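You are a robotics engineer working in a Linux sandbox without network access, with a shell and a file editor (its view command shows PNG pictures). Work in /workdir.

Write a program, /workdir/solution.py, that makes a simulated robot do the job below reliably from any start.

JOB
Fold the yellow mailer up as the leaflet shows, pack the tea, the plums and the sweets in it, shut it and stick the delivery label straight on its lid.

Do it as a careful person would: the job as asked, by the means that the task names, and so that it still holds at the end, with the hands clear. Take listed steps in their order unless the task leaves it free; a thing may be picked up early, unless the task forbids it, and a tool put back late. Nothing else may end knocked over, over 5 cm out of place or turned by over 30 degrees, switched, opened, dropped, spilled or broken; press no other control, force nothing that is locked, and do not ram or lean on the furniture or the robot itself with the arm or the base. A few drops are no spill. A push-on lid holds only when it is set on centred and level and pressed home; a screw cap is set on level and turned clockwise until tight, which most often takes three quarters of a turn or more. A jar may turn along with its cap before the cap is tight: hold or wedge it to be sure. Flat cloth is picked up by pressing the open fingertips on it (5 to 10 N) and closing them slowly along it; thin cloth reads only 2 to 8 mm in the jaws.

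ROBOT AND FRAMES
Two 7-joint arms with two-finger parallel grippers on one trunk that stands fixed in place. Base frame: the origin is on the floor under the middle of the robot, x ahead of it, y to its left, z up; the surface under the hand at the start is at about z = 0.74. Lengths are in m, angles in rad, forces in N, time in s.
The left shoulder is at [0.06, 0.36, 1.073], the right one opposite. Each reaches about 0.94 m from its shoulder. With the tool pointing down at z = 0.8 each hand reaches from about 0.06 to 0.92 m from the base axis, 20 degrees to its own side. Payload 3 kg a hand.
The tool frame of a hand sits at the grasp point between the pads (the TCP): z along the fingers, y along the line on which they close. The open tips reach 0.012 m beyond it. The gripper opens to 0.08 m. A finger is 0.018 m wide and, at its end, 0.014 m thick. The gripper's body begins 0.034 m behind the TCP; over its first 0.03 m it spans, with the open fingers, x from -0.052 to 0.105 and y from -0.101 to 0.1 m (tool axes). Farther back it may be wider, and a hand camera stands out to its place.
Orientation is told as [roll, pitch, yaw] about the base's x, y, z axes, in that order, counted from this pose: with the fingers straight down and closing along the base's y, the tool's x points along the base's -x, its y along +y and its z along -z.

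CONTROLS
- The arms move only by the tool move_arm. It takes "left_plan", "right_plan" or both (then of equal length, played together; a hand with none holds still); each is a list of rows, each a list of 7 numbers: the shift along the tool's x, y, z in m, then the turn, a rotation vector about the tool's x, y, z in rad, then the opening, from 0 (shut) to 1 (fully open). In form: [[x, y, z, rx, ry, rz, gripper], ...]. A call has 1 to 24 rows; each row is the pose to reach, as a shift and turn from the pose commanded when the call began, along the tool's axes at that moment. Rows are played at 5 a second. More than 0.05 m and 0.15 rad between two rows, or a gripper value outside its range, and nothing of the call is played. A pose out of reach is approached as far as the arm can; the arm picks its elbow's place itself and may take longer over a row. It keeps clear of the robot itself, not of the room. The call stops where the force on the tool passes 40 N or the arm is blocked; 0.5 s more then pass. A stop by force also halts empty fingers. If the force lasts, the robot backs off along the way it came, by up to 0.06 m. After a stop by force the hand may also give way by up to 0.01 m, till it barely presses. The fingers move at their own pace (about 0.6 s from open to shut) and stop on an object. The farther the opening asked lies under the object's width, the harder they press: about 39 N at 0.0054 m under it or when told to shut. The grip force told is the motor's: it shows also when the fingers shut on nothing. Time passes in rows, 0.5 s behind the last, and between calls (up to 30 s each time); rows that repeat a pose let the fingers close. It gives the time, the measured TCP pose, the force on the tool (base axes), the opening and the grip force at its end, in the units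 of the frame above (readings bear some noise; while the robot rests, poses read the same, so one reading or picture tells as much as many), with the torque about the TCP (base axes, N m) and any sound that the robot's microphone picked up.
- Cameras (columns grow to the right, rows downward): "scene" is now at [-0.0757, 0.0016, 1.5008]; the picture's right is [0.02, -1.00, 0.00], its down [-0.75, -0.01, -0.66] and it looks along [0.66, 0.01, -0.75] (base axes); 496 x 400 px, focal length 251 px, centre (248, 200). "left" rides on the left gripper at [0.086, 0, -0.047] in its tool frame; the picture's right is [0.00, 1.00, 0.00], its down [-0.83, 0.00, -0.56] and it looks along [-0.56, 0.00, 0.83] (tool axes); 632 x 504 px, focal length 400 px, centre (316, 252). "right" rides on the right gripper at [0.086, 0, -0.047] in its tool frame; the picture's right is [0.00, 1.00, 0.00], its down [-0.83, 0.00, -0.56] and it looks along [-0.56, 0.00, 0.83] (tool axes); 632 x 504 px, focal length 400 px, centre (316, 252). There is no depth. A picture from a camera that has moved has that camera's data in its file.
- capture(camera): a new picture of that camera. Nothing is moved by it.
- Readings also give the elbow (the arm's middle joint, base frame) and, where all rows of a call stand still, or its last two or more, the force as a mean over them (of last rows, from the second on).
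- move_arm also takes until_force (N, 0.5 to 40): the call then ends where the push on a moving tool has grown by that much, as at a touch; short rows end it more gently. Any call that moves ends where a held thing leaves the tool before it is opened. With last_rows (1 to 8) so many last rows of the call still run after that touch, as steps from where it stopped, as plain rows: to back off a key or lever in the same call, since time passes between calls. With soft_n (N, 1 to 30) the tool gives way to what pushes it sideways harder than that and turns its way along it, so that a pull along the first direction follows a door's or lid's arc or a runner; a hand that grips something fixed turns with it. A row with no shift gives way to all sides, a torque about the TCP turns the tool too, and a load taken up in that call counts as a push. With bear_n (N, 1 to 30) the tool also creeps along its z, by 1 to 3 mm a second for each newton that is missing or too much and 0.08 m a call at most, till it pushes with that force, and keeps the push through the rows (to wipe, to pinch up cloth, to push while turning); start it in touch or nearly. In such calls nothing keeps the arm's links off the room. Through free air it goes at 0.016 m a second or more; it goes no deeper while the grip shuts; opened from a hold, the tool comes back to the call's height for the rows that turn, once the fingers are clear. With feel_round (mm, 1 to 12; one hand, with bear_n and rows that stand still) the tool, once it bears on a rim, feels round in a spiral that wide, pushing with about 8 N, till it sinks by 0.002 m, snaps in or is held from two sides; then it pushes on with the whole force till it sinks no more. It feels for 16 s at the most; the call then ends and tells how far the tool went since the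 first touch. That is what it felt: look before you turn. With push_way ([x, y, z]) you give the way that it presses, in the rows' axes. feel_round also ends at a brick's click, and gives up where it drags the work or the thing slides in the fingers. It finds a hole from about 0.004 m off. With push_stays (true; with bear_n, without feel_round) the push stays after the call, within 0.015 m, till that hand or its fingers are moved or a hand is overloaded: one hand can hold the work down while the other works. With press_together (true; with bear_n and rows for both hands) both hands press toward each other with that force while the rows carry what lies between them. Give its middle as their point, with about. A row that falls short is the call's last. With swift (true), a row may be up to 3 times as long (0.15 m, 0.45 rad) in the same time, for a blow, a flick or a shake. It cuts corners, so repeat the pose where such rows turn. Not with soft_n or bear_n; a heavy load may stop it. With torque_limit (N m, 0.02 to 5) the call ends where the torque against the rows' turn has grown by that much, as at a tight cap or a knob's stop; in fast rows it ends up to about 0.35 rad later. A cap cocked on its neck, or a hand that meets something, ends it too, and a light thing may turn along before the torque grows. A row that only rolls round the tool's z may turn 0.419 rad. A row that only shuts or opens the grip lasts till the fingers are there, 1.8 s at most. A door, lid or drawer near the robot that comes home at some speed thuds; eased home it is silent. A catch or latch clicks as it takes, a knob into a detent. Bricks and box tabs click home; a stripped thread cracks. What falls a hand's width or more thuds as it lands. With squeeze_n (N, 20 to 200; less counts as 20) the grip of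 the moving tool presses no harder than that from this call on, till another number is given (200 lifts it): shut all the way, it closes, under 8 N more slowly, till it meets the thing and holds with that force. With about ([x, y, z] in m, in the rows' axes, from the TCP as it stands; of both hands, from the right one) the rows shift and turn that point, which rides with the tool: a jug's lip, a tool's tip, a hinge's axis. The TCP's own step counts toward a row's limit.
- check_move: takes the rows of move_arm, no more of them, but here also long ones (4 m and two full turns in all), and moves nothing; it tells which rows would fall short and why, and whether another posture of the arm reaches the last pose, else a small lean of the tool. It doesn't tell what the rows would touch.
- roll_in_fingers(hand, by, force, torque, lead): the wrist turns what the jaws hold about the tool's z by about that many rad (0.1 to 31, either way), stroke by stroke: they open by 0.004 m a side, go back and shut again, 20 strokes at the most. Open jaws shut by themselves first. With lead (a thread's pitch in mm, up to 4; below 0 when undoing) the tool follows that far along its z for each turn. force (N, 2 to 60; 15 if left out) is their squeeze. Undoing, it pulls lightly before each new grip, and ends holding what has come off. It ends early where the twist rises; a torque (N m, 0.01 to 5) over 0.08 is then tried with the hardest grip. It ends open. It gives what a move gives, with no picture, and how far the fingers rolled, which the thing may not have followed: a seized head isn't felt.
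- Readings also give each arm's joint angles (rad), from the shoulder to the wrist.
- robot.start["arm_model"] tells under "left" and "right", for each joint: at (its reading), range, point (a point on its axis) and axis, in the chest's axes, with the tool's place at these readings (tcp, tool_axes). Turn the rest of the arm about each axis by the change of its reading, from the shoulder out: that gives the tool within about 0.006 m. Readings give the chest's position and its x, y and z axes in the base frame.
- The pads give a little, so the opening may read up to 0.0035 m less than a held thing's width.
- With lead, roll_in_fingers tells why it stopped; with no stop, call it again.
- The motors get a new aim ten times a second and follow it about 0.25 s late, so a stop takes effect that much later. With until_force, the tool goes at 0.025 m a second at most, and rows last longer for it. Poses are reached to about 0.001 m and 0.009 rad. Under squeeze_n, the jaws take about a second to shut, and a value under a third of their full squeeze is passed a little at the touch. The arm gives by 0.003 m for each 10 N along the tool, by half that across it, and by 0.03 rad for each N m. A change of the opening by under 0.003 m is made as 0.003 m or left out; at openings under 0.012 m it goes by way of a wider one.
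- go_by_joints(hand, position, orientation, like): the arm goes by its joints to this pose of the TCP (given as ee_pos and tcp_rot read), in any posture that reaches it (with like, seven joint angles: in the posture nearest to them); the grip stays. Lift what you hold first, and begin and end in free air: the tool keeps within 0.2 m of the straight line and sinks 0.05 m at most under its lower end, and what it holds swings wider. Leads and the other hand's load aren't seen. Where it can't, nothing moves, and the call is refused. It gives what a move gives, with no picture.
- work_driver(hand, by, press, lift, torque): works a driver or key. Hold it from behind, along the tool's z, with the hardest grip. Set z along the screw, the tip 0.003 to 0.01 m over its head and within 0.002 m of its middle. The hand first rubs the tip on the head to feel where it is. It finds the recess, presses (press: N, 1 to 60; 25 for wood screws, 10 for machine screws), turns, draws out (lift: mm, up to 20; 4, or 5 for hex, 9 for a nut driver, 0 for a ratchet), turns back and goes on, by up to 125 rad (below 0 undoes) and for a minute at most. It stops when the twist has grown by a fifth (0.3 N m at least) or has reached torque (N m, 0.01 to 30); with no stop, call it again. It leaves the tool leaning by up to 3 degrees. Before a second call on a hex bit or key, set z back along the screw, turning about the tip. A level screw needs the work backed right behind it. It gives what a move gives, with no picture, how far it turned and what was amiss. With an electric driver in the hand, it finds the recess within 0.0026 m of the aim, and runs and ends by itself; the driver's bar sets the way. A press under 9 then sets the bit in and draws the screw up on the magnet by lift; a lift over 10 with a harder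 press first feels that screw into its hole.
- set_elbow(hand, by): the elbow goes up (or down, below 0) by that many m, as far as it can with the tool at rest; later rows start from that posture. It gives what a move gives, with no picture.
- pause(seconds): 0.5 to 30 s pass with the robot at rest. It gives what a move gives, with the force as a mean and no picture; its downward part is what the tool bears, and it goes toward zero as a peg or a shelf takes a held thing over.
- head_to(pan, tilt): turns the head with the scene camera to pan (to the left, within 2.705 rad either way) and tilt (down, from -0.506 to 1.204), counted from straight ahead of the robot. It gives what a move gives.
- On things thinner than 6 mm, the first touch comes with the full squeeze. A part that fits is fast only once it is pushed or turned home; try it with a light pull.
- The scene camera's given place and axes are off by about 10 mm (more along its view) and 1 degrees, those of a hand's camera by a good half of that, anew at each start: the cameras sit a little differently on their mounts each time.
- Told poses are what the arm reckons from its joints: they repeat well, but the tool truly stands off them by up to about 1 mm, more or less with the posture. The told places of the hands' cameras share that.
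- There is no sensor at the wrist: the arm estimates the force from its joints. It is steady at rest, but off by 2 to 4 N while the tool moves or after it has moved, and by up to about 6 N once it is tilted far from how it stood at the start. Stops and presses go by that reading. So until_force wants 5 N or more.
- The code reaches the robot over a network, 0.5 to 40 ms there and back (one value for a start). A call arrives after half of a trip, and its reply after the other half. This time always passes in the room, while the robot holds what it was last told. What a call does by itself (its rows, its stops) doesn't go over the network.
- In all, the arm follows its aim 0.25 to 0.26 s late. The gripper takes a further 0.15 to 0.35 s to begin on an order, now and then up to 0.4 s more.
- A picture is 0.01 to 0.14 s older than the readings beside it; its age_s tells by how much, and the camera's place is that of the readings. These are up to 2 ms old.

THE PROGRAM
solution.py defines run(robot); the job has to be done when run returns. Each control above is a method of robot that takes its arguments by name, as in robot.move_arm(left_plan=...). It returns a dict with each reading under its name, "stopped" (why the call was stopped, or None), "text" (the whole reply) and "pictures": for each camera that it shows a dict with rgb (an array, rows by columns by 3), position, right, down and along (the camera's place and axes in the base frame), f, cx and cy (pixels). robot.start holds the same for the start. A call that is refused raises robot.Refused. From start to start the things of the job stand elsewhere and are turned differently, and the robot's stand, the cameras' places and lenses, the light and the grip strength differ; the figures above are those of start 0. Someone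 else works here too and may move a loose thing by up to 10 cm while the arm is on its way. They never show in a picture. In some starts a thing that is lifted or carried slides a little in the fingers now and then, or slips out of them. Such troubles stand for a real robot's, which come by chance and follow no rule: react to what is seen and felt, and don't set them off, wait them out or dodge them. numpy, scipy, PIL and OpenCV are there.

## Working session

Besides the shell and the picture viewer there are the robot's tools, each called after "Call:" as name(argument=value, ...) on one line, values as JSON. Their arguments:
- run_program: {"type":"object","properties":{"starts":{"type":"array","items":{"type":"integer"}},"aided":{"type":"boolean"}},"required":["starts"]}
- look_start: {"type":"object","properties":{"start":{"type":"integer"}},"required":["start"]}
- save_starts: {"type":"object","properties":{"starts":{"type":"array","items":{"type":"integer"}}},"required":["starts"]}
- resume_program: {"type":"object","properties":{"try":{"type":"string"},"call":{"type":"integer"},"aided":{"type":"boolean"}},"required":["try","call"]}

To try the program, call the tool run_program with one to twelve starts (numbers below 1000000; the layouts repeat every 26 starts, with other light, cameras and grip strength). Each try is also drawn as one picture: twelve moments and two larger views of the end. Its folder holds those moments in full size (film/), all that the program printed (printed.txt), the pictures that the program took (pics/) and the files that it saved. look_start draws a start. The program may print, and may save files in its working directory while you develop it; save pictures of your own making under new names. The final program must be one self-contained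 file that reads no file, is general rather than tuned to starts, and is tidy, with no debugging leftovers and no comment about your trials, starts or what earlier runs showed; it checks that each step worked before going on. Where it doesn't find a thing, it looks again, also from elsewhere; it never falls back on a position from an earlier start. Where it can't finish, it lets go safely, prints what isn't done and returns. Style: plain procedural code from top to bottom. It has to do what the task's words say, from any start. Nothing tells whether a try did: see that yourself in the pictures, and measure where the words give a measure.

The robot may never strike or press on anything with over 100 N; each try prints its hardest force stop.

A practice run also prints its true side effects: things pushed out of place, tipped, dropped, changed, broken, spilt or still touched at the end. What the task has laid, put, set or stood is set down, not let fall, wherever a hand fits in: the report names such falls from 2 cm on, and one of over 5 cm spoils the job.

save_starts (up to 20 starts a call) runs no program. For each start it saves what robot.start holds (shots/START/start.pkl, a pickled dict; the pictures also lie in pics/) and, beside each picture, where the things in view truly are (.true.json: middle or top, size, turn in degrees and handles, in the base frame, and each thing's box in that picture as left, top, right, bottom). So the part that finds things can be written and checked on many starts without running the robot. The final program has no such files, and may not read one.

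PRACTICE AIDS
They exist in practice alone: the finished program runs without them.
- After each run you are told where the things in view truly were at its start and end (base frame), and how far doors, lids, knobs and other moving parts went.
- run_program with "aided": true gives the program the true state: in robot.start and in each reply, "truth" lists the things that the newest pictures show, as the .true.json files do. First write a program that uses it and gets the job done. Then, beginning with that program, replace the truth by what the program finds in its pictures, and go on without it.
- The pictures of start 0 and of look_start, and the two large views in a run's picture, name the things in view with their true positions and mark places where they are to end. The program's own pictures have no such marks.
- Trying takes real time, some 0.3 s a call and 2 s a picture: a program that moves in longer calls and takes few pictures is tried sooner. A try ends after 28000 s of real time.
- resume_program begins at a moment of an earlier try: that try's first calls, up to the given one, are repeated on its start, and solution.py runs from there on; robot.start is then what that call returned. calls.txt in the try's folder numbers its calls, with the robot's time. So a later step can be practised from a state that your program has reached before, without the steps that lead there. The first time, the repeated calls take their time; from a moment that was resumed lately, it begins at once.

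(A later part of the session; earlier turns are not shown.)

```bash
cd /workdir; cat dev/src/e_fold.py
```

```text
# ---------------------------------------------------------------- folding
# Poses are written for the right hand on the right half and mirrored by `side`.

def press_card(side, point, axes, width, force, doing='pressing'):
    """Pins the card to the table with both finger tips."""
    x, y = point
    tipped = max(0.1 - y, 0) * np.sin(world['folds']['rock'] * DEG)
    move(side, pose_at(side, (x, y, 0.10), axes, width), pose_at(side, (x, y, 0.025 + tipped), axes, width))
    resync(side)
    move(side, pose_at(side, (x, y, 0.012), axes, width), step=0.004)
    check(feel(side, pose_at(side, (x, y, -0.003), axes, width), step=0.001), 'the card was not felt')
    bear_down(side, force, doing)
    world['folds']['rock'] = 0


def hold_flap(side):
    if world['doing'][side] != 'holding the flap':
        press_card(side, (0.18, 0), tool_axes(0, (18, 0)), FULL, 25, 'holding the flap')


def drag_mailer(goal):
    """Slides the flat blank toward `goal` under the finger tips of both hands, which keep aside from the feeder."""
    start = world['mailer']
    change = vec(*(goal - start)[:2], wrap(goal[2] - start[2]))
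    line = way(-90 - (start[2] + change[2] / 2) / DEG)
    axes = {side: tool_axes(-90 * side, (8, -10 * side)) for side in HAND}

    def contact(side, aside):
        return vec(0, 0.015) + (side * 0.11 - aside) * line

    def cramped(aside):
        camera = np.array([placed(vec(*contact(1, aside), 0), start + change * part)[:2] for part in (0, 0.4, 0.8, 1.15)]) - vec(0, 0.085)
        gap = np.linalg.norm(camera[:, None] - feeder_points(), axis=2).min()
        return max(0.075 - gap, 0) + 0.1 * aside + (room(contact(-1, aside), vec(0, 0, 0), BLANK)[0, 0] > -0.015)

    aside = min((0, 0.02, 0.04, 0.06), key=cramped)

    def tips(side, part):
        return placed(vec(*contact(side, aside), 0), start + change * part)

    def above(side, height):
        return tips(side, 0) + UP * (TIP + height), axes[side], 0

    stop = move_both({side: [above(side, 0.09), above(side, 0.025)] for side in HAND})
    check(not stop, stop)
    for side in HAND:
        resync(side)
        move(side, above(side, 0.010), step=0.005)
        check(feel(side, above(side, -0.002)), 'the blank was not felt')
    low = {side: aim(side)[0] - UP * 0.0028 - tips(side, 0) for side in HAND}
    count = int(max(np.linalg.norm(tips(side, 1.15) - tips(side, 0)) for side in HAND) / 0.006) + 2
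    move_both({side: [(low[side] + tips(side, part), axes[side], 0) for part in [0, 0, *np.linspace(0, 1.15, count)]]
               for side in HAND}, ease=False)
    world['mailer'] = goal
    move_both({side: [shifted(aim(side), UP * 0.01), shifted(aim(side), UP * 0.09), view_pose(side)] for side in HAND})
    world['doing'] = dict.fromkeys(HAND, 'parked')
    look('rock')


def bring_to_edge():
    """Drags the blank till its front wall overhangs the table's edge."""
    goal = world['edge place']
    for _ in range(16):
        overhang = world['edge'] - in_base([(-0.08, -0.119, 0), (0.08, -0.119, 0)])[:, 0]
        if abs(overhang - OVERHANG).max() < 0.008 and abs(world['mailer'][1] - goal[1]) < 0.025:
            return
        places = best_route(goal)[0]
        clear_way(places)
        ahead = places - places[0]
        straight = ahead[-1, :2] * np.linspace(0, 1, len(ahead))[:, None]
        beyond = (abs(ahead[:, 2]) > 35 * DEG) | (np.linalg.norm(ahead[:, :2], axis=1) > 0.13)
        beyond[9:] |= abs(ahead[:, :2] - straight).max() > 0.01
        drag_mailer(places[max(np.append(beyond, True).argmax() - 1, 1)])
    raise Failed('the blank could not be brought to the edge of the table')


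def pinch_front_wall(side, angle, x=0.06):
    """Holds the mailer by its front wall, which then stands at `angle`."""
    axes = turned(vec(90 - angle, 0, 0) * DEG) @ tool_axes(0, (15, 0))
    grip = vec(x, -0.058, HALF_CARD) + 0.036 * vec(0, -way(angle)[0], way(angle)[1])
    move(side, pose_at(side, grip - axes[:, 2] * 0.055 + UP * 0.02, axes, 0.06), pose_at(side, grip - axes[:, 2] * 0.035, axes, 0.06))
    resync(side)
    move(side, pose_at(side, grip, axes, 0.06), step=0.01)
    set_width(side, 0, squeeze_n=60)
    note('pinched front', side)
    check(0.001 < reading(side, 'opening') < 0.008, 'the front wall was not gripped')


def let_go(side, width=0.04, height=0.06):
    set_width(side, width)
    move(side, shifted(aim(side), -aim(side)[1][:, 2] * height), step=0.02)
    resync(side)


def lift_front_edge(side, x, crease, angles, spare, dwell):
    """A pad gets under the overhanging front edge and carries it round the crease at y = `crease`."""
    reach = 0.119 + crease

    def at(angle, gap=0.0):
        lean = np.interp(angle, [0, 15, 55, 75], [22, 28, 28, 15])
        width = np.interp(angle, [45, 80], [FULL, 0.03])
        slope = max(angle, 90 - lean)
        edge = vec(0, crease, HALF_CARD) + reach * vec(0, -way(angle)[0], way(angle)[1])
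        edge -= HALF_CARD * vec(0, way(angle)[1], way(angle)[0])
        tip = edge + 0.014 * vec(0, way(slope)[0], -way(slope)[1]) - gap * vec(0, *way(lean))
        return pose_at(side, tip + vec(x, 0, 0), tool_axes(0, (8, -lean)), width, (0, width / 2, TIP))

    start = at(angles[0], 0.008)
    move(side, shifted(start, UP * 0.10), shifted(start, -start[1][:, 2] * 0.03))
    resync(side)
    move(side, start, at(angles[0]), step=0.006)
    for chunk in np.array_split(angles, 3):
        move(side, *[at(angle) for angle in chunk], ease=False)
        note('edge %d' % chunk[-1], side)
    wait(dwell)
    back = [at(angle) for angle in angles[::-1] if angle > spare]
    move(side, *back, at(spare, 0.01), shifted(at(spare, 0.02), UP * 0.04), step=0.015, ease=False)
    resync(side)


def wing_stroke(side, rest, top):
    """Poses in which the right hand's rear pad carries the lid wing round the back crease."""
    stroke = []
    for angle in np.concatenate([np.arange(rest, rest + 24, 3), np.arange(rest + 24, top + 1, 4)]):
        bent = {'back': angle, 'lid': 7 * min(1, (angle - rest) / 24)}
        axes, shift = panel_places(bent)['wing', 1]
        edge, slope = axes @ vec(0.108, 0.217, 0) + shift, angle + bent['lid']
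        ramp = np.interp(slope, [35, 60], [20, 0])
        lean = np.interp(slope, [15, 60, 100], [12, 25, 35])
        bearing = np.interp(slope, [35, 80], [71, 90])
        tool = tool_axes(bearing - 90, ramp * way(bearing) + vec(lean, 0))
        point = edge - 0.018 * vec(0, *way(max(slope, 90 - ramp)))
        width = np.interp(slope, [45, 90], [FULL, 0.04])
        stroke.append((pose_at(side, point, tool, width, (0, -width / 2, TIP)), bent))
    return stroke


def sweep_wing(side, rest, top, dwell):
    path = [pose for pose, _ in wing_stroke(side, rest, top)]
    frame = about_z(world['mailer'][2])
    back, out = frame @ vec(side * 0.004, 0.012, 0), frame @ vec(side * 0.07, 0, 0)
    move(side, shifted(path[0], back + out + UP * 0.06), shifted(path[0], back + out))
    resync(side)
    move(side, shifted(path[0], back), path[0], step=0.01)
    for chunk in np.array_split(range(len(path)), 3):
        move(side, *[path[i] for i in chunk], ease=False)
        note('wing', side)
    wait(dwell)
    move(side, *path[-2:10:-2], shifted(path[11], back), shifted(path[11], back + out))
    resync(side)


def slide_mailer(goal):
    """Slides the mailer to `goal` by its front wall; the other hand then holds it down there."""
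    side = world['edge hand']
    pinch_front_wall(side, world['folds']['front'], 0.075)
    park(-side, goal)
    start, held = world['mailer'], aim(side)
    turn = about_z(wrap(goal[2] - start[2]))
    move(side, (vec(*goal[:2], 0) + turn @ (held[0] - vec(*start[:2], 0)) + UP * 0.001, turn @ held[1], 0), step=0.012)
    world['mailer'] = goal
    look()
    hold_flap(-side)
    let_go(side)
    park(side)
    look('front')
    check(np.linalg.norm((world['mailer'] - goal) * vec(1, 1, 0.2)) < 0.025, 'the mailer did not slide along')


def crease_back_wall():
    side = world['edge hand']
    bring_to_edge()
    press_card(-side, (0.06, 0.072), tool_axes(-90, (0, 35)), 0.05, 22)
    lift_front_edge(side, 0.03, 0.058, np.arange(0, 55, 2), 8, 5)
    park_both()
    look('back', 'rock')
    check(world['folds']['back'] > 12, 'the back crease did not take')


def raise_front_wall():
    """Raises the front wall at the table's edge and slides the mailer back onto the table."""
    side, folds = world['edge hand'], world['folds']
    if folds['front'] < 55:
        bring_to_edge()
    press_card(-side, (0.055, -0.002), tool_axes(-90, (0, 23)), 0.06, 27)
    look()
    if folds['front'] < 55:
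        lift_front_edge(side, 0.075, -0.058, np.concatenate([np.arange(0, 24, 3), np.arange(24, 135, 6)]), 55, 12)
        park(side)
        look('front')
        check(folds['front'] > 55, 'the front wall did not stay up')
    slide_mailer(world['wing place'])


def raise_back_wall():
    side, folds = world['edge hand'], world['folds']
    if folds['back'] < 55:
        hold_flap(-side)
        sweep_wing(side, folds['back'] + 2, 130, 12)
        park(side)
        look('back', 'lid')
        check(folds['back'] > 55, 'the back wall did not stay up')
    if np.linalg.norm((world['mailer'] - world['work place']) * vec(1, 1, 0.2)) > 0.012:
        slide_mailer(world['work place'])


def ear_place(end, wall, ear, radius, height):
    """Point on an ear's outer face at `height` along the wall, and that face's outward normal; end is -1 at the front."""
    up = vec(0, end * way(wall)[0], way(wall)[1])
    inward = vec(0, -end * way(wall)[1], way(wall)[0])
    along = vec(way(ear)[0], 0, 0) + inward * way(ear)[1]
    normal = vec(way(ear)[1], 0, 0) - inward * way(ear)[0]
    return vec(0.095, end * 0.058, HALF_CARD) + up * height + along * radius + normal * HALF_CARD, normal


def ear_stroke(side, end, rest):
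    """Poses that sweep an ear round to its wall, which gives way as it is pushed.
    At the back the hand swings round with the ear, so that its body keeps clear of the lid."""
    stroke = []
    knots = [-20, 10, 50, 70, 90, 110, 140, 170]
    for ear in [-25] + list(range(0, 161, 10)):
        wall = rest + np.interp(ear, [-25, 0, 20, 50, 90, 150], [0, 4, 14, 12, 4, -4])
        if end > 0:
            camera = np.interp(ear, knots, [-10, -10, -35, -48, -62, -75, -90, -90])
            lean = (np.interp(ear, knots, [38, 36, 34, 26, 16, 8, 0, 0]), np.interp(ear, knots, [-6, 0, 0, 0, -2, -3, -8, -10]))
            width, tip = np.interp(ear, knots, [0.08, 0.08, 0.07, 0.05, 0.04, 0.04, 0.04, 0.04]), 0.028
        else:
            camera, lean = 0, (0, -8)
            width, tip = np.interp(ear, [30, 80, 100], [0.04, 0.022, 0.012]), np.interp(ear, [30, 70], [0.022, 0.029])
        height = np.interp(ear, [40, 90], [0.04, 0.03])
        point, normal = ear_place(end, wall, ear, np.interp(ear, [0, 90, 150], [0.042, 0.036, 0.038]), height)
        point[2] = tip
        axes = tool_axes(camera, lean)
        facing = np.clip(3 * axes.T @ -unit(normal * vec(1, 1, 0)), -1, 1)
        spot = (0.009 * facing[0], -width / 2 if end > 0 else width / 2 + 0.014 * max(0, facing[1]), TIP)
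        stroke.append((pose_at(side, point, axes, width, spot), wall, ear))
    return stroke


def fold_ear(side, end, rest):
    path = [pose for pose, _, _ in ear_stroke(side, end, rest)]
    out = about_z(world['mailer'][2]) @ vec(side * 0.06, 0, 0)
    move(side, shifted(path[0], out + UP * 0.06), shifted(path[0], out * (end > 0) + UP * 0.02), path[0])
    resync(side)
    move(side, *path[:5], step=0.01)
    note('ear 30', side)
    move(side, *path[5:11], step=0.01)
    note('ear 90', side)
    move(side, *path[11:], step=0.01)
    note('ear over', side)
    move(side, *path[-2:7:-1], shifted(path[8], out / 3 + UP * 0.02), shifted(path[8], out + UP * 0.07), step=0.02)
    note('ear rest', side)


def fold_ears(side):
    ears = {1: ('back ear', side), -1: ('front ear', side)}
    if world['doing'][-side] != 'holding the flap':
        park_both()
        hold_flap(-side)
        look()
    for end, ear in ears.items():
        if world['folds'][ear] < 70:
            move(side, pose_at(side, (0.22, 0.06 * end, 0.12), tool_axes(0, (15 + 15 * end, 0)), FULL))
            fold_ear(side, end, 72)
    park(side)
    look('front', 'back', *ears.values())
    check(min(world['folds'][ear] for ear in ears.values()) > 70, 'an ear sprang back')


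def flap_pose(side, x, z, lean, width, back=0.0, y=-0.008):
    """The outer finger's pad, `back` from its tip, at (x, z); the fingers close across the side wall."""
    return pose_at(side, (x, y, z), tool_axes(-90, (lean, 0)), width, (0, -width / 2, TIP - back))


def turned_pose(pose, point, rotvec):
    """A pose turned about a line; both are given in the mailer's frame."""
    turn, centre = turned(about_z(world['mailer'][2]) @ rotvec), in_base(point)
    return centre + turn @ (pose[0] - centre), turn @ pose[1], pose[2]


def gripped_flap(side, outer, inner, width=0.0):
    """The fingers on the inner wall, with the outer and the inner wall at these angles to the table."""
    x, z = vec(0.098, HALF_CARD) + 0.061 * way(outer) + 0.007 * way(outer + 10) + 0.033 * way(inner)
    return pose_at(side, (x, -0.015, z), tool_axes(-90, (90 - inner, 0)), width)


def lift_flap(side, foot):
    """The other hand, which grips the front wall, tips the mailer about x = -`foot`, so that a pad gets under the flap.
    The flap is then carried up till it stands between the fingers."""
    def under(angle, gap=0.0):
        lean = np.interp(angle, [40, 66], [25, 14])
        x, z = vec(0.098, HALF_CARD) + 0.129 * way(angle) + HALF_CARD * way(angle - 90) - gap * way(180 - lean)
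        return flap_pose(side, x, z, lean, np.interp(angle, [38, 62], [FULL, 0.016]), np.interp(angle, [40, 66], [0.013, 0.028]), -0.015)

    level = aim(-side)
    move(-side, turned_pose(level, (-side * foot, 0, 0), vec(0, -side * 0.027 / (0.2275 + foot), 0)), step=0.004, turn=0.02)
    note('tipped', side)
    start = under(11, 0.010)
    move(side, shifted(start, UP * 0.09), shifted(start, -start[1][:, 2] * 0.03))
    resync(side)
    move(side, start, under(11), step=0.006)
    move(-side, shifted(level, -UP * 0.001), step=0.004, turn=0.02)
    note('under', side)
    move(side, *[under(angle) for angle in range(14, 45, 3)], ease=False)
    note('flap 44', side)
    move(side, *[under(angle) for angle in range(45, 67, 3)], gripped_flap(side, 56, 76, 0.016), ease=False)
    note('flap up', side)


def bend_flap(side, start):
    """Pinches the inner wall, which stands at the angles `start`, and creases it inward; then it creases the outer wall."""
    def bend(*corners):
        steps = [vec(*a) + (vec(*b) - a) * part for a, b in zip(corners, corners[1:]) for part in (0.25, 0.5, 0.75, 1)]
        move(side, *[gripped_flap(side, *angles) for angles in steps], ease=False)

    set_width(side, 0)
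    check(0.001 < reading(side, 'opening') < 0.008, 'the side flap was not gripped')
    bend(start, (76, 82), (50, 56), (28, 50))
    note('down', side)
    bend((28, 50), (16, 58), (12, 82), (12, 108))
    note('bent', side)
    wait(4)
    bend((12, 108), (45, 110), (76, 114))
    note('up', side)
    wait(2)
    bend((76, 114), (44, 92))
    let_go(side, 0.03, 0.05)
    note('flap rest', side)


def raise_side_wall(side, foot):
    outer = world['folds']['outer', side]
    start = outer, outer + world['folds']['inner', side]
    if start[1] < 45:
        lift_flap(side, foot)
        start = 56, 76
    else:
        grip = gripped_flap(side, *start, 0.05)
        move(side, shifted(grip, -grip[1][:, 2] * 0.06 + UP * 0.03), shifted(grip, -grip[1][:, 2] * 0.04))
        resync(side)
        move(side, grip, step=0.01)
    bend_flap(side, start)


def half_level(side, width):
    """A pose halfway between the view pose and those in which the hand lies level."""
    return pose_at(side, (0.23, -0.04, 0.18), tool_axes(-90, (40, 0)), width)


def ear_hold_pose(side, height, width, x=0.102, y=0.0):
    """A hand lying nearly level, the sides of its finger tips on the top edges of both ears."""
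    return pose_at(side, (x, y, height), tool_axes(180, (78, 0)), width, (-0.009, 0, 0.003))


def draw_walls_upright(side):
    """Bears on the two ears of one side and shuts the fingers, which draws the front and back walls upright."""
    move(side, half_level(side, FULL), ear_hold_pose(side, 0.125, FULL, 0.16), ear_hold_pose(side, 0.085, FULL, 0.135))
    resync(side)
    for y, widths in [(0.004, [FULL, 0.07, 0.06, 0.05, 0.04]), (0, [FULL, 0.07, 0.06, 0.05, 0.04, 0.047])]:
        move(side, shifted(aim(side), UP * (TABLE + 0.085 - aim(side)[0][2])), step=0.01)
        move(side, ear_hold_pose(side, 0.072, FULL, y=y), step=0.015)
        note('B hover', side)
        check(feel(side, ear_hold_pose(side, 0.052, FULL, y=y), step=0.001), 'the ears were not felt')
        top = spot_now(side, (-0.009, 0, 0.003))[2]
        for index, width in enumerate(widths):
            done = min(index / 4, 1)
            pose = ear_hold_pose(side, top - 0.006 - 0.007 * done, width, y=y * (1 - done))
            move(side, pose, pose)
        note('B bite', side)
        if y:
            wait(3)
    bear_down(side, 22)
    note('B hold', side)


def roll_side_wall(side):
    """The inner finger carries the inner wall round and down while the outer finger holds the outer wall upright."""
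    move(side, flap_pose(side, 0.252, 0.12, 30, 0.06), flap_pose(side, 0.250, 0.058, 30, 0.06))
    resync(side)
    note('corner', side)
    move(side, flap_pose(side, 0.229, 0.058, 30, 0.06), flap_pose(side, 0.182, 0.071, 30, 0.06), flap_pose(side, 0.137, 0.070, 30, 0.06), step=0.008)
    note('outer up', side)
    move(side, flap_pose(side, 0.130, 0.046, 34, 0.06), flap_pose(side, 0.115, 0.044, 34, 0.06), step=0.005, turn=0.07)
    note('beside', side)
    move(side, flap_pose(side, 0.1, 0.047, 30, 0.045), step=0.005, turn=0.07)
    note('level', side)
    move(side, flap_pose(side, 0.1, 0.048, 0, 0.04), step=0.005, turn=0.07)
    note('t0', side)
    move(side, flap_pose(side, 0.1, 0.039, 0, 0.034), flap_pose(side, 0.1, 0.030, 0, 0.025), step=0.004)
    note('z30', side)
    move(side, flap_pose(side, 0.102, 0.026, 0, 0.018), step=0.002)


def seat_tabs(side):
    """Pinches the double wall flat, keeps the inner pad against it and presses the ridge with the palm till the tabs click."""
    def straddle(x, z, width):
        return pose_at(side, (x, -0.008, z), tool_axes(-90), width)

    middle, world['heard'] = 0.0945, ''
    move(side, straddle(middle, 0.021, 0.018), step=0.002)
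    move(side, straddle(middle, 0.011, 0.018), step=0.0012)
    for _ in range(6):
        if 'click' in world['heard']:
            break
        move(side, straddle(middle, 0.0205, 0.018), step=0.002)
        set_width(side, 0, squeeze_n=60)
        middle = spot_now(side)[0]
        note('pinch %.4f' % middle, side)
        set_width(side, 0.020)
        move(side, straddle(middle + 0.0085, 0.0195, 0.020), step=0.002)
        note('out', side)
        move(side, straddle(middle + 0.0085, 0.010, 0.020), step=0.001)
    move(side, straddle(middle, 0.022, 0.024), straddle(middle, 0.03, 0.024), straddle(middle, 0.09, 0.024), step=0.01)
    note('rolled', side)
    check('click' in world['heard'], 'the tabs did not click home')


def fold_side_wall(side):
    """For the first side wall the other hand holds the front and back walls upright; for the second the front wall will do."""
    folds, stage, wall = world['folds'], world['side walls'], [(name, side) for name in ('outer', 'inner', 'top')]
    second = stage[-side] == 'latched'
    if world['doing'][-side] != 'parked' or world['doing'][side] != 'parked':
        park_both()
        look()
    if stage[side] == 'flat' or (stage[side] == 'creased' and second):
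        pinch_front_wall(-side, 88 if second else 72, 0.069 if second else 0.06)
    if stage[side] == 'flat':
        raise_side_wall(side, 0.0995 if second else 0.2275)
        if not second:
            let_go(-side)
            park(-side)
            folds['front'] = 72
        park(side)
        look(*wall[:2])
        check(min(folds[panel] for panel in wall[:2]) > 25, 'the side flap did not stay up')
        stage[side] = 'creased'
    if stage[side] == 'creased':
        if not second:
            draw_walls_upright(-side)
        roll_side_wall(side)
        seat_tabs(side)
        stage[side] = 'latched'
        if second:
            let_go(-side, 0.03)
        park_both()
    folds.update(dict.fromkeys(['front', 'back', ('front ear', side), ('back ear', side), *wall], 89))
    look(wall[0])
    if folds['outer', side] < 80:
        stage[side], folds['top', side] = 'creased', 45
        raise Failed('the side wall sprang open')
```

```bash
cd /workdir; cat dev/src/g_shut.py dev/src/h_label.py dev/src/z_dev.py
```

```text
# ---------------------------------------------------------------- shutting

def ridge_pose(side, x, height):
    """A level hand with the lower edges of its finger tips at `x` and `height`."""
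    return pose_at(side, (x, -0.012, height), tool_axes(180, (85, 0)), 0.06, (-0.009, 0, TIP))


def hold_ridge(side):
    """Bears on the top of a finished side wall, clear of the lid."""
    if world['doing'][side] == 'holding the ridge':
        return
    park_both()
    move(side, half_level(side, 0.06), ridge_pose(side, 0.14, 0.125), ridge_pose(side, 0.115, 0.085))
    resync(side)
    move(side, ridge_pose(side, 0.11, 0.073), ridge_pose(side, 0.0935, 0.071), step=0.012)
    check(feel(side, ridge_pose(side, 0.0935, 0.055), step=0.001), 'the side wall was not felt')
    bear_down(side, 24, 'holding the ridge')
    look()


def wing_pose(side, wing):
    """A level hand whose front finger has carried the lid wing round to `wing`; the rear finger backs the lid at the end."""
    lid = np.interp(wing, [-20, 0, 20, 50, 90], [0, 3, 10, 8, 0])
    axes, shift = panel_places({'back': 89, 'lid': lid, ('wing', 1): wing})['wing', 1]
    point = axes @ vec(0.0875 + np.interp(wing, [110, 160], [0.04, 0.034]), 0.168, 0) + shift
    width = max(0.0625 - point[1] + np.interp(wing, [110, 150], [0.012, 0]), 0.04 * (wing < 110))
    return pose_at(side, point, tool_axes(180, (80, 0)), width,
                   (0, -width / 2 - 0.014 * np.clip(3 * way(wing)[0], 0, 1), TIP))


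def fold_wing(side):
    hold_ridge(-side)
    path = [wing_pose(side, wing) for wing in [-20, *range(0, 161, 10), 165]]
    out = about_z(world['mailer'][2]) @ vec(side * 0.06, 0, 0)
    move(side, half_level(side, 0.04), shifted(path[0], out + UP * 0.03), shifted(path[0], out / 2))
    resync(side)
    move(side, *path[:5], step=0.01)
    note('wing 30', side)
    move(side, *path[5:11], step=0.01)
    note('wing 90', side)
    move(side, *path[11:], path[-1], step=0.01)
    note('wing over', side)
    wait(2)
    move(side, *path[-2:7:-1], shifted(path[8], out), step=0.02)
    park(side)
    look('lid', ('wing', side))
    check(world['folds']['wing', side] > 84, 'a wing of the lid sprang back')


def tuck_point(lid, tuck, radius, face=HALF_CARD):
    axes, shift = panel_places({'back': 89, 'lid': lid, 'tuck': tuck})['tuck']
    return axes @ vec(0.01, 0.230 + radius, face) + shift


def pinched_tuck(side, lid, tuck, width=0.0, radius=0.033):
    return pose_at(side, tuck_point(lid, tuck, radius), tool_axes(0, (0, 1 - lid - tuck)), width)


def crease_tuck(side):
    """Pinches the tuck flap from above and bends it forward."""
    above = pinched_tuck(side, 0, 0, 0.04, 0.12)
    move(side, shifted(aim(side), UP * (above[0] - aim(side)[0])), above, pinched_tuck(side, 0, 0, 0.04, 0.07))
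    resync(side)
    move(side, pinched_tuck(side, 0, 0, 0.04), step=0.012)
    set_width(side, 0, squeeze_n=60)
    note('tuck pinched', side)
    check(0.001 < reading(side, 'opening') < 0.008, 'the tuck flap was not gripped')
    move(side, *[pinched_tuck(side, -min(10, tuck / 3), tuck) for tuck in range(5, 41, 5)], ease=False)
    note('tuck 40', side)
    move(side, *[pinched_tuck(side, -10, tuck) for tuck in range(45, 81, 5)], ease=False)
    note('tuck 80', side)
    wait(3)
    move(side, *[pinched_tuck(side, lid, tuck) for lid, tuck in [(-7, 70), (-3, 56), (0, 42)]], ease=False)
    let_go(side, 0.04, 0.045)
    note('tuck rest', side)


def lid_point(lid, radius):
    axes, shift = panel_places({'back': 89, 'lid': lid})['lid']
    return axes @ vec(0.01, 0.118 + radius, 0) + shift


def tucking_pose(side, lid, tuck, radius):
    """The front pad lies on the outside of the tuck flap; the rear finger closes in on the lid as the corner sharpens."""
    front, rear = tuck_point(lid, tuck, radius, 0), lid_point(lid, 0.06)
    chord = rear - front
    lean = np.interp(tuck, [60, 108], [-35, -np.arctan2(chord[2], chord[1]) / DEG])
    width = np.interp(tuck, [92, 108], [FULL, np.linalg.norm(chord)])
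    return pose_at(side, front, tool_axes(0, (0, lean)), width, (0, width / 2, TIP))


def lid_pose(side, lid, radius, width, lean=0):
    """The rear finger's tip on the lid, `radius` from its hinge."""
    return pose_at(side, lid_point(lid, radius), tool_axes(0, (0, lean)), width, (0, -width / 2, TIP))


TUCKING = [(0, 20, 0.045), (0, 42, 0.045), (8, 58, 0.044), (16, 76, 0.042), (26, 92, 0.04), (38, 104, 0.036), (48, 112, 0.032),
           (58, 112, 0.029), (70, 110, 0.027)]


def tuck_lid_in(side):
    path = [tucking_pose(side, *state) for state in TUCKING]
    move(side, shifted(path[0], UP * 0.03), path[0])
    resync(side)
    for index in range(1, len(path), 2):
        move(side, *path[index:index + 2], step=0.007, ease=False)
        note('tucking %s' % (TUCKING[index + 1],), side)
    move(side, *[lid_pose(side, 71, 0.06, width, -9) for width in (0.055, 0.063, 0.071, FULL, FULL)], ease=False)
    note('on lid', side)
    move(side, lid_pose(side, 80, 0.06, FULL, -8), lid_pose(side, 92, 0.06, FULL, -3), step=0.002, ease=False)
    note('92', side)
    move(side, shifted(aim(side), UP * 0.04), step=0.01)
    note('off', side)
    set_width(side, 0.012)
    move(side, lid_pose(side, 70, 0.085, 0.012), lid_pose(side, 82, 0.085, 0.012), step=0.01)
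    feel(side, lid_pose(side, 98, 0.085, 0.012), force=15, step=0.0012)
    note('home', side)
    wait(5)
    draw_back(side)


def shut_lid():
    hold_ridge(1)
    if world['folds']['tuck'] < 30:
        crease_tuck(-1)
    tuck_lid_in(-1)
    park_both()
    world['folds']['tuck'] = 90
    look('lid')
    check(world['folds']['lid'] > 86, 'the lid did not stay shut')


# ---------------------------------------------------------------- the label
# The right hand handles the label. Its y runs from the end that is pinched to the far end.

LABEL_SPOT = (0.02, 0, 0)       # where the leaflet shows it on the lid
LABEL_CREEP = 0.005             # it moves this far toward its far end while it is pinned


def label_pose(place, y, height, width=0.0, lean=35):
    """The hand leaning toward the near end of a label at `place`, with its tips `y` from the label's middle."""
    return pose_at(1, (0, y, height), tool_axes(0, (0, -lean)), width, place=place)


def prepare_for(path):
    """Goes high over a path, in a posture from which the wrist can follow it."""
    for wrist in (0, -2.3, 2.3):
        try:
            swing(1, at_height(path[0], 0.28), wrist)
        except Failed:
            continue
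        text = world['robot'].check_move(right_plan=plan_rows(aim(1), path))['text']
        log('posture', wrist, np.round(reading(1, 'joint angles'), 2), text[:90])
        if 'fall short' not in text:
            return
    raise Failed('the label is out of reach')


def picking_path(place, lean):
    """The front pad carries the free end of the label upward while the fingers draw together."""
    def under(angle, gap=0.0):
        width = np.interp(angle, [0, 40], [0.07, 0.03])
        edge = vec(0, -0.0133, FEEDER[2]) + 0.0267 * vec(0, *way(180 - angle))
        tip = edge + 0.0145 * vec(0, *way(lean - 90)) - gap * vec(0, *way(lean))
        return pose_at(1, tip, tool_axes(0, (0, -lean)), width, (0, width / 2, TIP), place)

    start = under(0, 0.007)
    y, z = vec(-0.0133, FEEDER[2]) + 0.0122 * way(90 + lean)
    return [shifted(start, -0.04 * start[1][:, 2]), start, under(0, 0.001), *map(under, range(4, 41, 4)), label_pose(place, y, z, 0.03, lean)]


def is_on_feeder():
    view = take_view('right')
    patch = painted(view, [placed(block((0.04, 0.04, 0), FEEDER[2], 0.015), world['label'])]) & ~view['hidden']
    log('   feeder', np.round(np.percentile(view['value'][patch], [25, 50, 75]), 2))
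    return np.percentile(view['value'][patch], 75) > 0.8


def take_label():
    """Lifts the free end of the label, pinches it and peels the label off its feeder."""
    find_label()
    place, lean = world['label'], 17
    path = picking_path(place, lean)
    prepare_for(path)
    move(1, path[0])
    resync(1)
    move(1, *path[1:], step=0.004)
    note('label lifted', 1)
    set_width(1, 0, squeeze_n=20)
    note('label pinched', 1)
    move(1, *[label_pose(place, y, FEEDER[2] + z, lean=lean) for y, z in [(-0.013, 0.032), (-0.005, 0.05), (0.006, 0.068)]], step=0.005, ease=False)
    move(1, label_pose(place, -0.02, 0.22, lean=lean), step=0.03)
    note('label peeled', 1)
    check(not is_on_feeder(), 'the label stayed on its feeder')
    world['label taken'] = True


def laying_path(place):
    """The far end of the label meets the lid, and the rest is rolled down till only the pinched end stands up."""
    hanging = [label_pose(place, y, LID_TOP + z) for y, z in [(0.005, 0.075), (0.004, 0.054), (-0.007, 0.044), (-0.0145, 0.032), (-0.018, 0.021)]]
    return hanging + [label_pose(place, y, LID_TOP + z, lean=lean) for y, z, lean in [(-0.017, 0.013, 25), (-0.015, 0.0095, 10), (-0.0135, 0.0085, -6)]]


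def peel_finger_off(place):
    """The rear finger pins the label to the lid while the front one, which sticks to the glue, draws away."""
    def opening(width, height, lean):
        return pose_at(1, (0, -0.0133, LID_TOP + height), tool_axes(0, (0, lean)), width, (0, width / 2, TIP), place)

    move(1, *[opening(width, 0.0095, 7) for width in (0.012, 0.018, 0.024, 0.03, 0.03)], ease=False)
    note('label opened', 1)
    check(feel(1, opening(0.03, 0.003, 24), force=8, step=0.0004), 'the label was not felt')
    position, axes, width = aim(1)
    note('label pinned', 1)
    move(1, *[(position + axes[:, 1] * (wider - width) / 2, axes, wider) for wider in [*np.arange(width, FULL, 0.004), FULL, FULL]], ease=False)
    note('label peeled', 1)
    move(1, shifted(aim(1), UP * 0.03), step=0.008)
    note('label off', 1)


def lay_label():
    place = vec(*in_base(vec(*LABEL_SPOT) - (0, LABEL_CREEP, 0))[:2], world['mailer'][2])
    path = laying_path(place)
    set_width(1, 0, squeeze_n=20)
    prepare_for(path)
    move(1, path[0], step=0.03)
    resync(1)
    note('label over', 1)
    move(1, *path[1:5], step=0.003, ease=False)
    note('label touching', 1)
    move(1, *path[5:], step=0.003, turn=0.08, ease=False)
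    note('label down', 1)
    peel_finger_off(place)


def label_on_lid():
    """The middle of the label in the mailer's frame and its slant in degrees, or None if it is not on the lid."""
    look()
    xs, ys = np.meshgrid(np.arange(-0.083, 0.083, 0.0005), np.arange(-0.051, 0.054, 0.0005))
    points = in_base(np.dstack([xs, ys, np.full_like(xs, LID_TOP)]))
    views = [take_view(camera) for camera in HAND.values()]
    paper = np.mean([sample(colour_map(view, 'mailer'), project(view, points)[0]) for view in views], 0) < 0.5
    for pixels in blobs(opened(paper, 21), 6000)[:1]:
        middle, size, angle = cv2.minAreaRect((vec(xs.min(), ys.min()) + pixels * 0.0005).astype(np.float32))
        log('   label seen', np.round(np.array(middle) * 1000, 1), np.round(np.array(size) * 1000, 1), round(angle, 1))
        return vec(*middle, 0), wrap(angle + 90 * (size[0] > size[1]), 180)
    return None


def smooth_label(middle):
    def over(y, height):
        return pose_at(1, middle + (0, y, LID_TOP + height), tool_axes(-90), 0.022)

    move(1, over(0.026, 0.04))
    for y in (0.026, 0, -0.026):
        move(1, over(y, 0.02), over(y, 0.008), step=0.012)
        check(feel(1, over(y, -0.012), force=9, step=0.001), 'the lid was not felt')
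        note('label pressed', 1)
        wait(1)
        move(1, over(y, 0.02), step=0.012)


def stick_label():
    if not world['label taken']:
        take_label()
    if not (world['again'] and aim(1)[2] and label_on_lid()):
        lay_label()
        park(1)
    found = label_on_lid()
    check(found, 'the label is not on the lid')
    smooth_label(found[0])
    park(1)
    found = label_on_lid()
    note('label end')
    check(found and abs(found[1]) < 5, 'the label does not lie straight on the lid')


# ---------------------------------------------------------------- dev harness
import builtins, os, pickle, time, copy
np.set_printoptions(precision=4, suppress=True, linewidth=200)
SHORT = {'front wall': 'front', 'back wall': 'back', 'lid': 'lid', 'tuck flap': 'tuck'}
for _s, _h in HAND.items():
    for _a, _b in [('front ear', 'front ear'), ('back ear', 'back ear'), ('lid wing', 'wing'), ('outer wall', 'outer'), ('wall top', 'top'), ('inner wall', 'inner')]:
        SHORT[_h + ' ' + _a] = (_b, _s)
TRUE, P, CALLS, SHOTS, DATA, HEARD, LAST = {}, {}, [0], [], [], [''], {}
def log(*a):
    with open('log.txt', 'a') as f: builtins.print(*a, file=f)
def nm(k): return k if isinstance(k, str) else 'LR'[k[1] > 0] + ''.join(w[0] if ' ' in k[0] else w[:3] for w in k[0].split())
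def take_truth(r):
    for t in r.get('truth') or []:
        n = t['name'].replace('yellow mailer ', '')
        TRUE[SHORT.get(n, n)] = dict(t, call=CALLS[0])
def changes():
    out = []
    for k, t in TRUE.items():
        if 'now' in t and abs(t['now'] - LAST.get(k, 0)) > 1.5:
            out.append(f"{nm(k)}={t['now']:.0f}"); LAST[k] = t['now']
    t = TRUE.get('yellow mailer')
    if t and 'mailer' in world:
        d = in_mailer(t['centre']) * 1000
        out.insert(0, f"M[{d[0]:.0f},{d[1]:.0f},{wrap(t['yaw'] - world['mailer'][2] / DEG, 360):.0f}]t{t['tilt']}")
    return ' '.join(out)
def note(tag, side=None):
    if 'mailer' not in world: return
    r = world['reading']
    fs = ' '.join(f"{HAND[s][0]}{np.round(about_z(-world['mailer'][2]) @ reading(s, 'force')).astype(int).tolist()}w{reading(s, 'opening') * 1000:.1f}".replace(' ', '') for s in (-1, 1) if world['doing'][s] != 'parked')
    if P.get('shots') or tag == 'at failure': world['robot'].capture(camera='scene')
    if tag.startswith('label') and 'delivery label' in TRUE:
        t = TRUE['delivery label']; fs += f" label{np.round(in_mailer(t['centre']) * 1000)} y{wrap(t['yaw'] - world['mailer'][2] / DEG, 360):.0f} t{t['tilt']} {t['foot_top_z']}"
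    log(f"t{r['t']:.0f} c{CALLS[0]} {tag}: {changes()} | {fs} {HEARD[0]}"); HEARD[0] = ''
class Counting:
    def __init__(self, robot): self.r = robot; self.start = robot.start; self.Refused = robot.Refused
    def __getattr__(self, n):
        f = getattr(self.r, n)
        def g(**k):
            CALLS[0] += 1
            try: r = f(**k)
            except self.Refused as e:
                log('   REFUSED', CALLS[0], n, str(e)[:200]); raise
            take_truth(r); HEARD[0] += str(r.get('heard') or '')
            if n == 'capture':
                SHOTS.append(dict(camera=k['camera'], reading={a: b for a, b in world['reading'].items() if a not in ('pictures', 'truth', 'text')}, truth=r.get('truth'), call=CALLS[0]))
            if r.get('stopped') and 'until_force' not in k: log('   STOP', CALLS[0], r['stopped'][:110])
            for l in r.get('text', '').split('\n'):
                if ('short' in l or 'out of reach' in l) and n not in ('capture', 'set_elbow', 'check_move'): log('   TEXT', CALLS[0], l[:200])
            return r
        return g
def dev_init(robot):
    world['robot'] = Counting(robot); take_truth(robot.start)
def record(kind, count, **more):
    DATA.append(dict(kind=kind, shots=list(range(len(SHOTS) - count, len(SHOTS))), true=copy.deepcopy(TRUE), call=CALLS[0], t=world['reading']['t'],
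                     world=copy.deepcopy({k: v for k, v in world.items() if k not in ('robot', 'reading', 'bare')}), **more))
    pickle.dump((DATA, SHOTS), open('data.pkl', 'wb'))
def dev_look(views, panels, values, fit):
    record('look', len(views), panels=panels, values=values)
    t = TRUE.get('yellow mailer')
    if not t:
        log(f"t{world['reading']['t']:.0f} c{CALLS[0]} LOOK fit{fit:.2f} {values['x']:.3f} {values['y']:.3f} {values['yaw']:.1f}", ' '.join(f"{nm(k)}={values[k]:.0f}" for k in panels)); return values
    true = {k: TRUE[k]['now'] for k in world['folds'] if k in TRUE and 'now' in TRUE[k]}
    true['rock'] = t['tilt'] if t['tilt'] > 3 else 0
    back = 0.058 * (1 - np.cos(true['rock'] * DEG)) * way(t['yaw'] + 90)
    true.update(x=t['centre'][0] - back[0], y=t['centre'][1] - back[1], yaw=t['yaw'])
    err = ' '.join(f"{nm(k)}={true.get(k, -1):.0f}{values[k] - true.get(k, 0):+.0f}" for k in world['folds'] if k in panels or abs(values[k] - true.get(k, values[k])) > 6)
    log(f"t{world['reading']['t']:.0f} c{CALLS[0]} LOOK{len(views)} fit{fit:.2f} at {true['x']:.3f} {true['y']:.3f} {true['yaw']:.0f} err[{(values['x'] - true['x']) * 1000:.1f},{(values['y'] - true['y']) * 1000:.1f},{wrap(values['yaw'] - true['yaw'], 360):.1f}] {err} || {changes().partition(' ')[2]}")
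    if P.get('truth') and true.get('back', 0) > 5 and true.get('lid', 0) < 60:
        return {**values, **true}
    return values
def dev_survey():
    record('survey', len(SHOTS))
    log(f"t{world['reading']['t']:.0f} edge {world['edge']:.4f} mailer {world['mailer']} leaflet {world['leaflet'][[0, -1]].ravel()} bare {len(world['bare'])}")
    for n in CARTONS: dev_carton(n)
    t = TRUE.get('delivery label')
    if t: log('   label err', np.round((world['label'][:2] - t['centre'][:2]) * 1000, 1), round(wrap(world['label'][2] / DEG - t['yaw'], 360), 1))
def dev_carton(n):
    record('carton', 1, name=n)
    t, p = TRUE.get(n), world['cartons'][n]
    if t: log('   ', n, 'at', np.round(in_mailer(t['centre']) * 1000), 'tilt', t['tilt'], 'err', np.round((p[:2] - t['centre'][:2]) * 1000, 1), round(wrap(p[2] / DEG - t['yaw'], 180), 1))
    else: log('   ', n, 'seen at', np.round(in_mailer(vec(*p[:2], TABLE)) * 1000), round(wrap((p[2] - world['mailer'][2]) / DEG, 180)))
def dev_packed():
    log('    tray', *[f"{n}{np.round(in_mailer(TRUE[n]['centre']) * 1000).astype(int).tolist()}" for n in CARTONS if n in TRUE and abs(in_mailer(TRUE[n]['centre'])[0]) < 0.12])
class Enough(Exception): pass
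def dev_step(task):
    log(f"t{world['reading']['t']:.0f} c{CALLS[0]} DONE {task}")
    if P.get('last') == task: raise Enough()
_run = run
def run(robot):
    try: _run(robot)
    except Enough: pass
    except Exception:
        import traceback; log(traceback.format_exc()); raise
```

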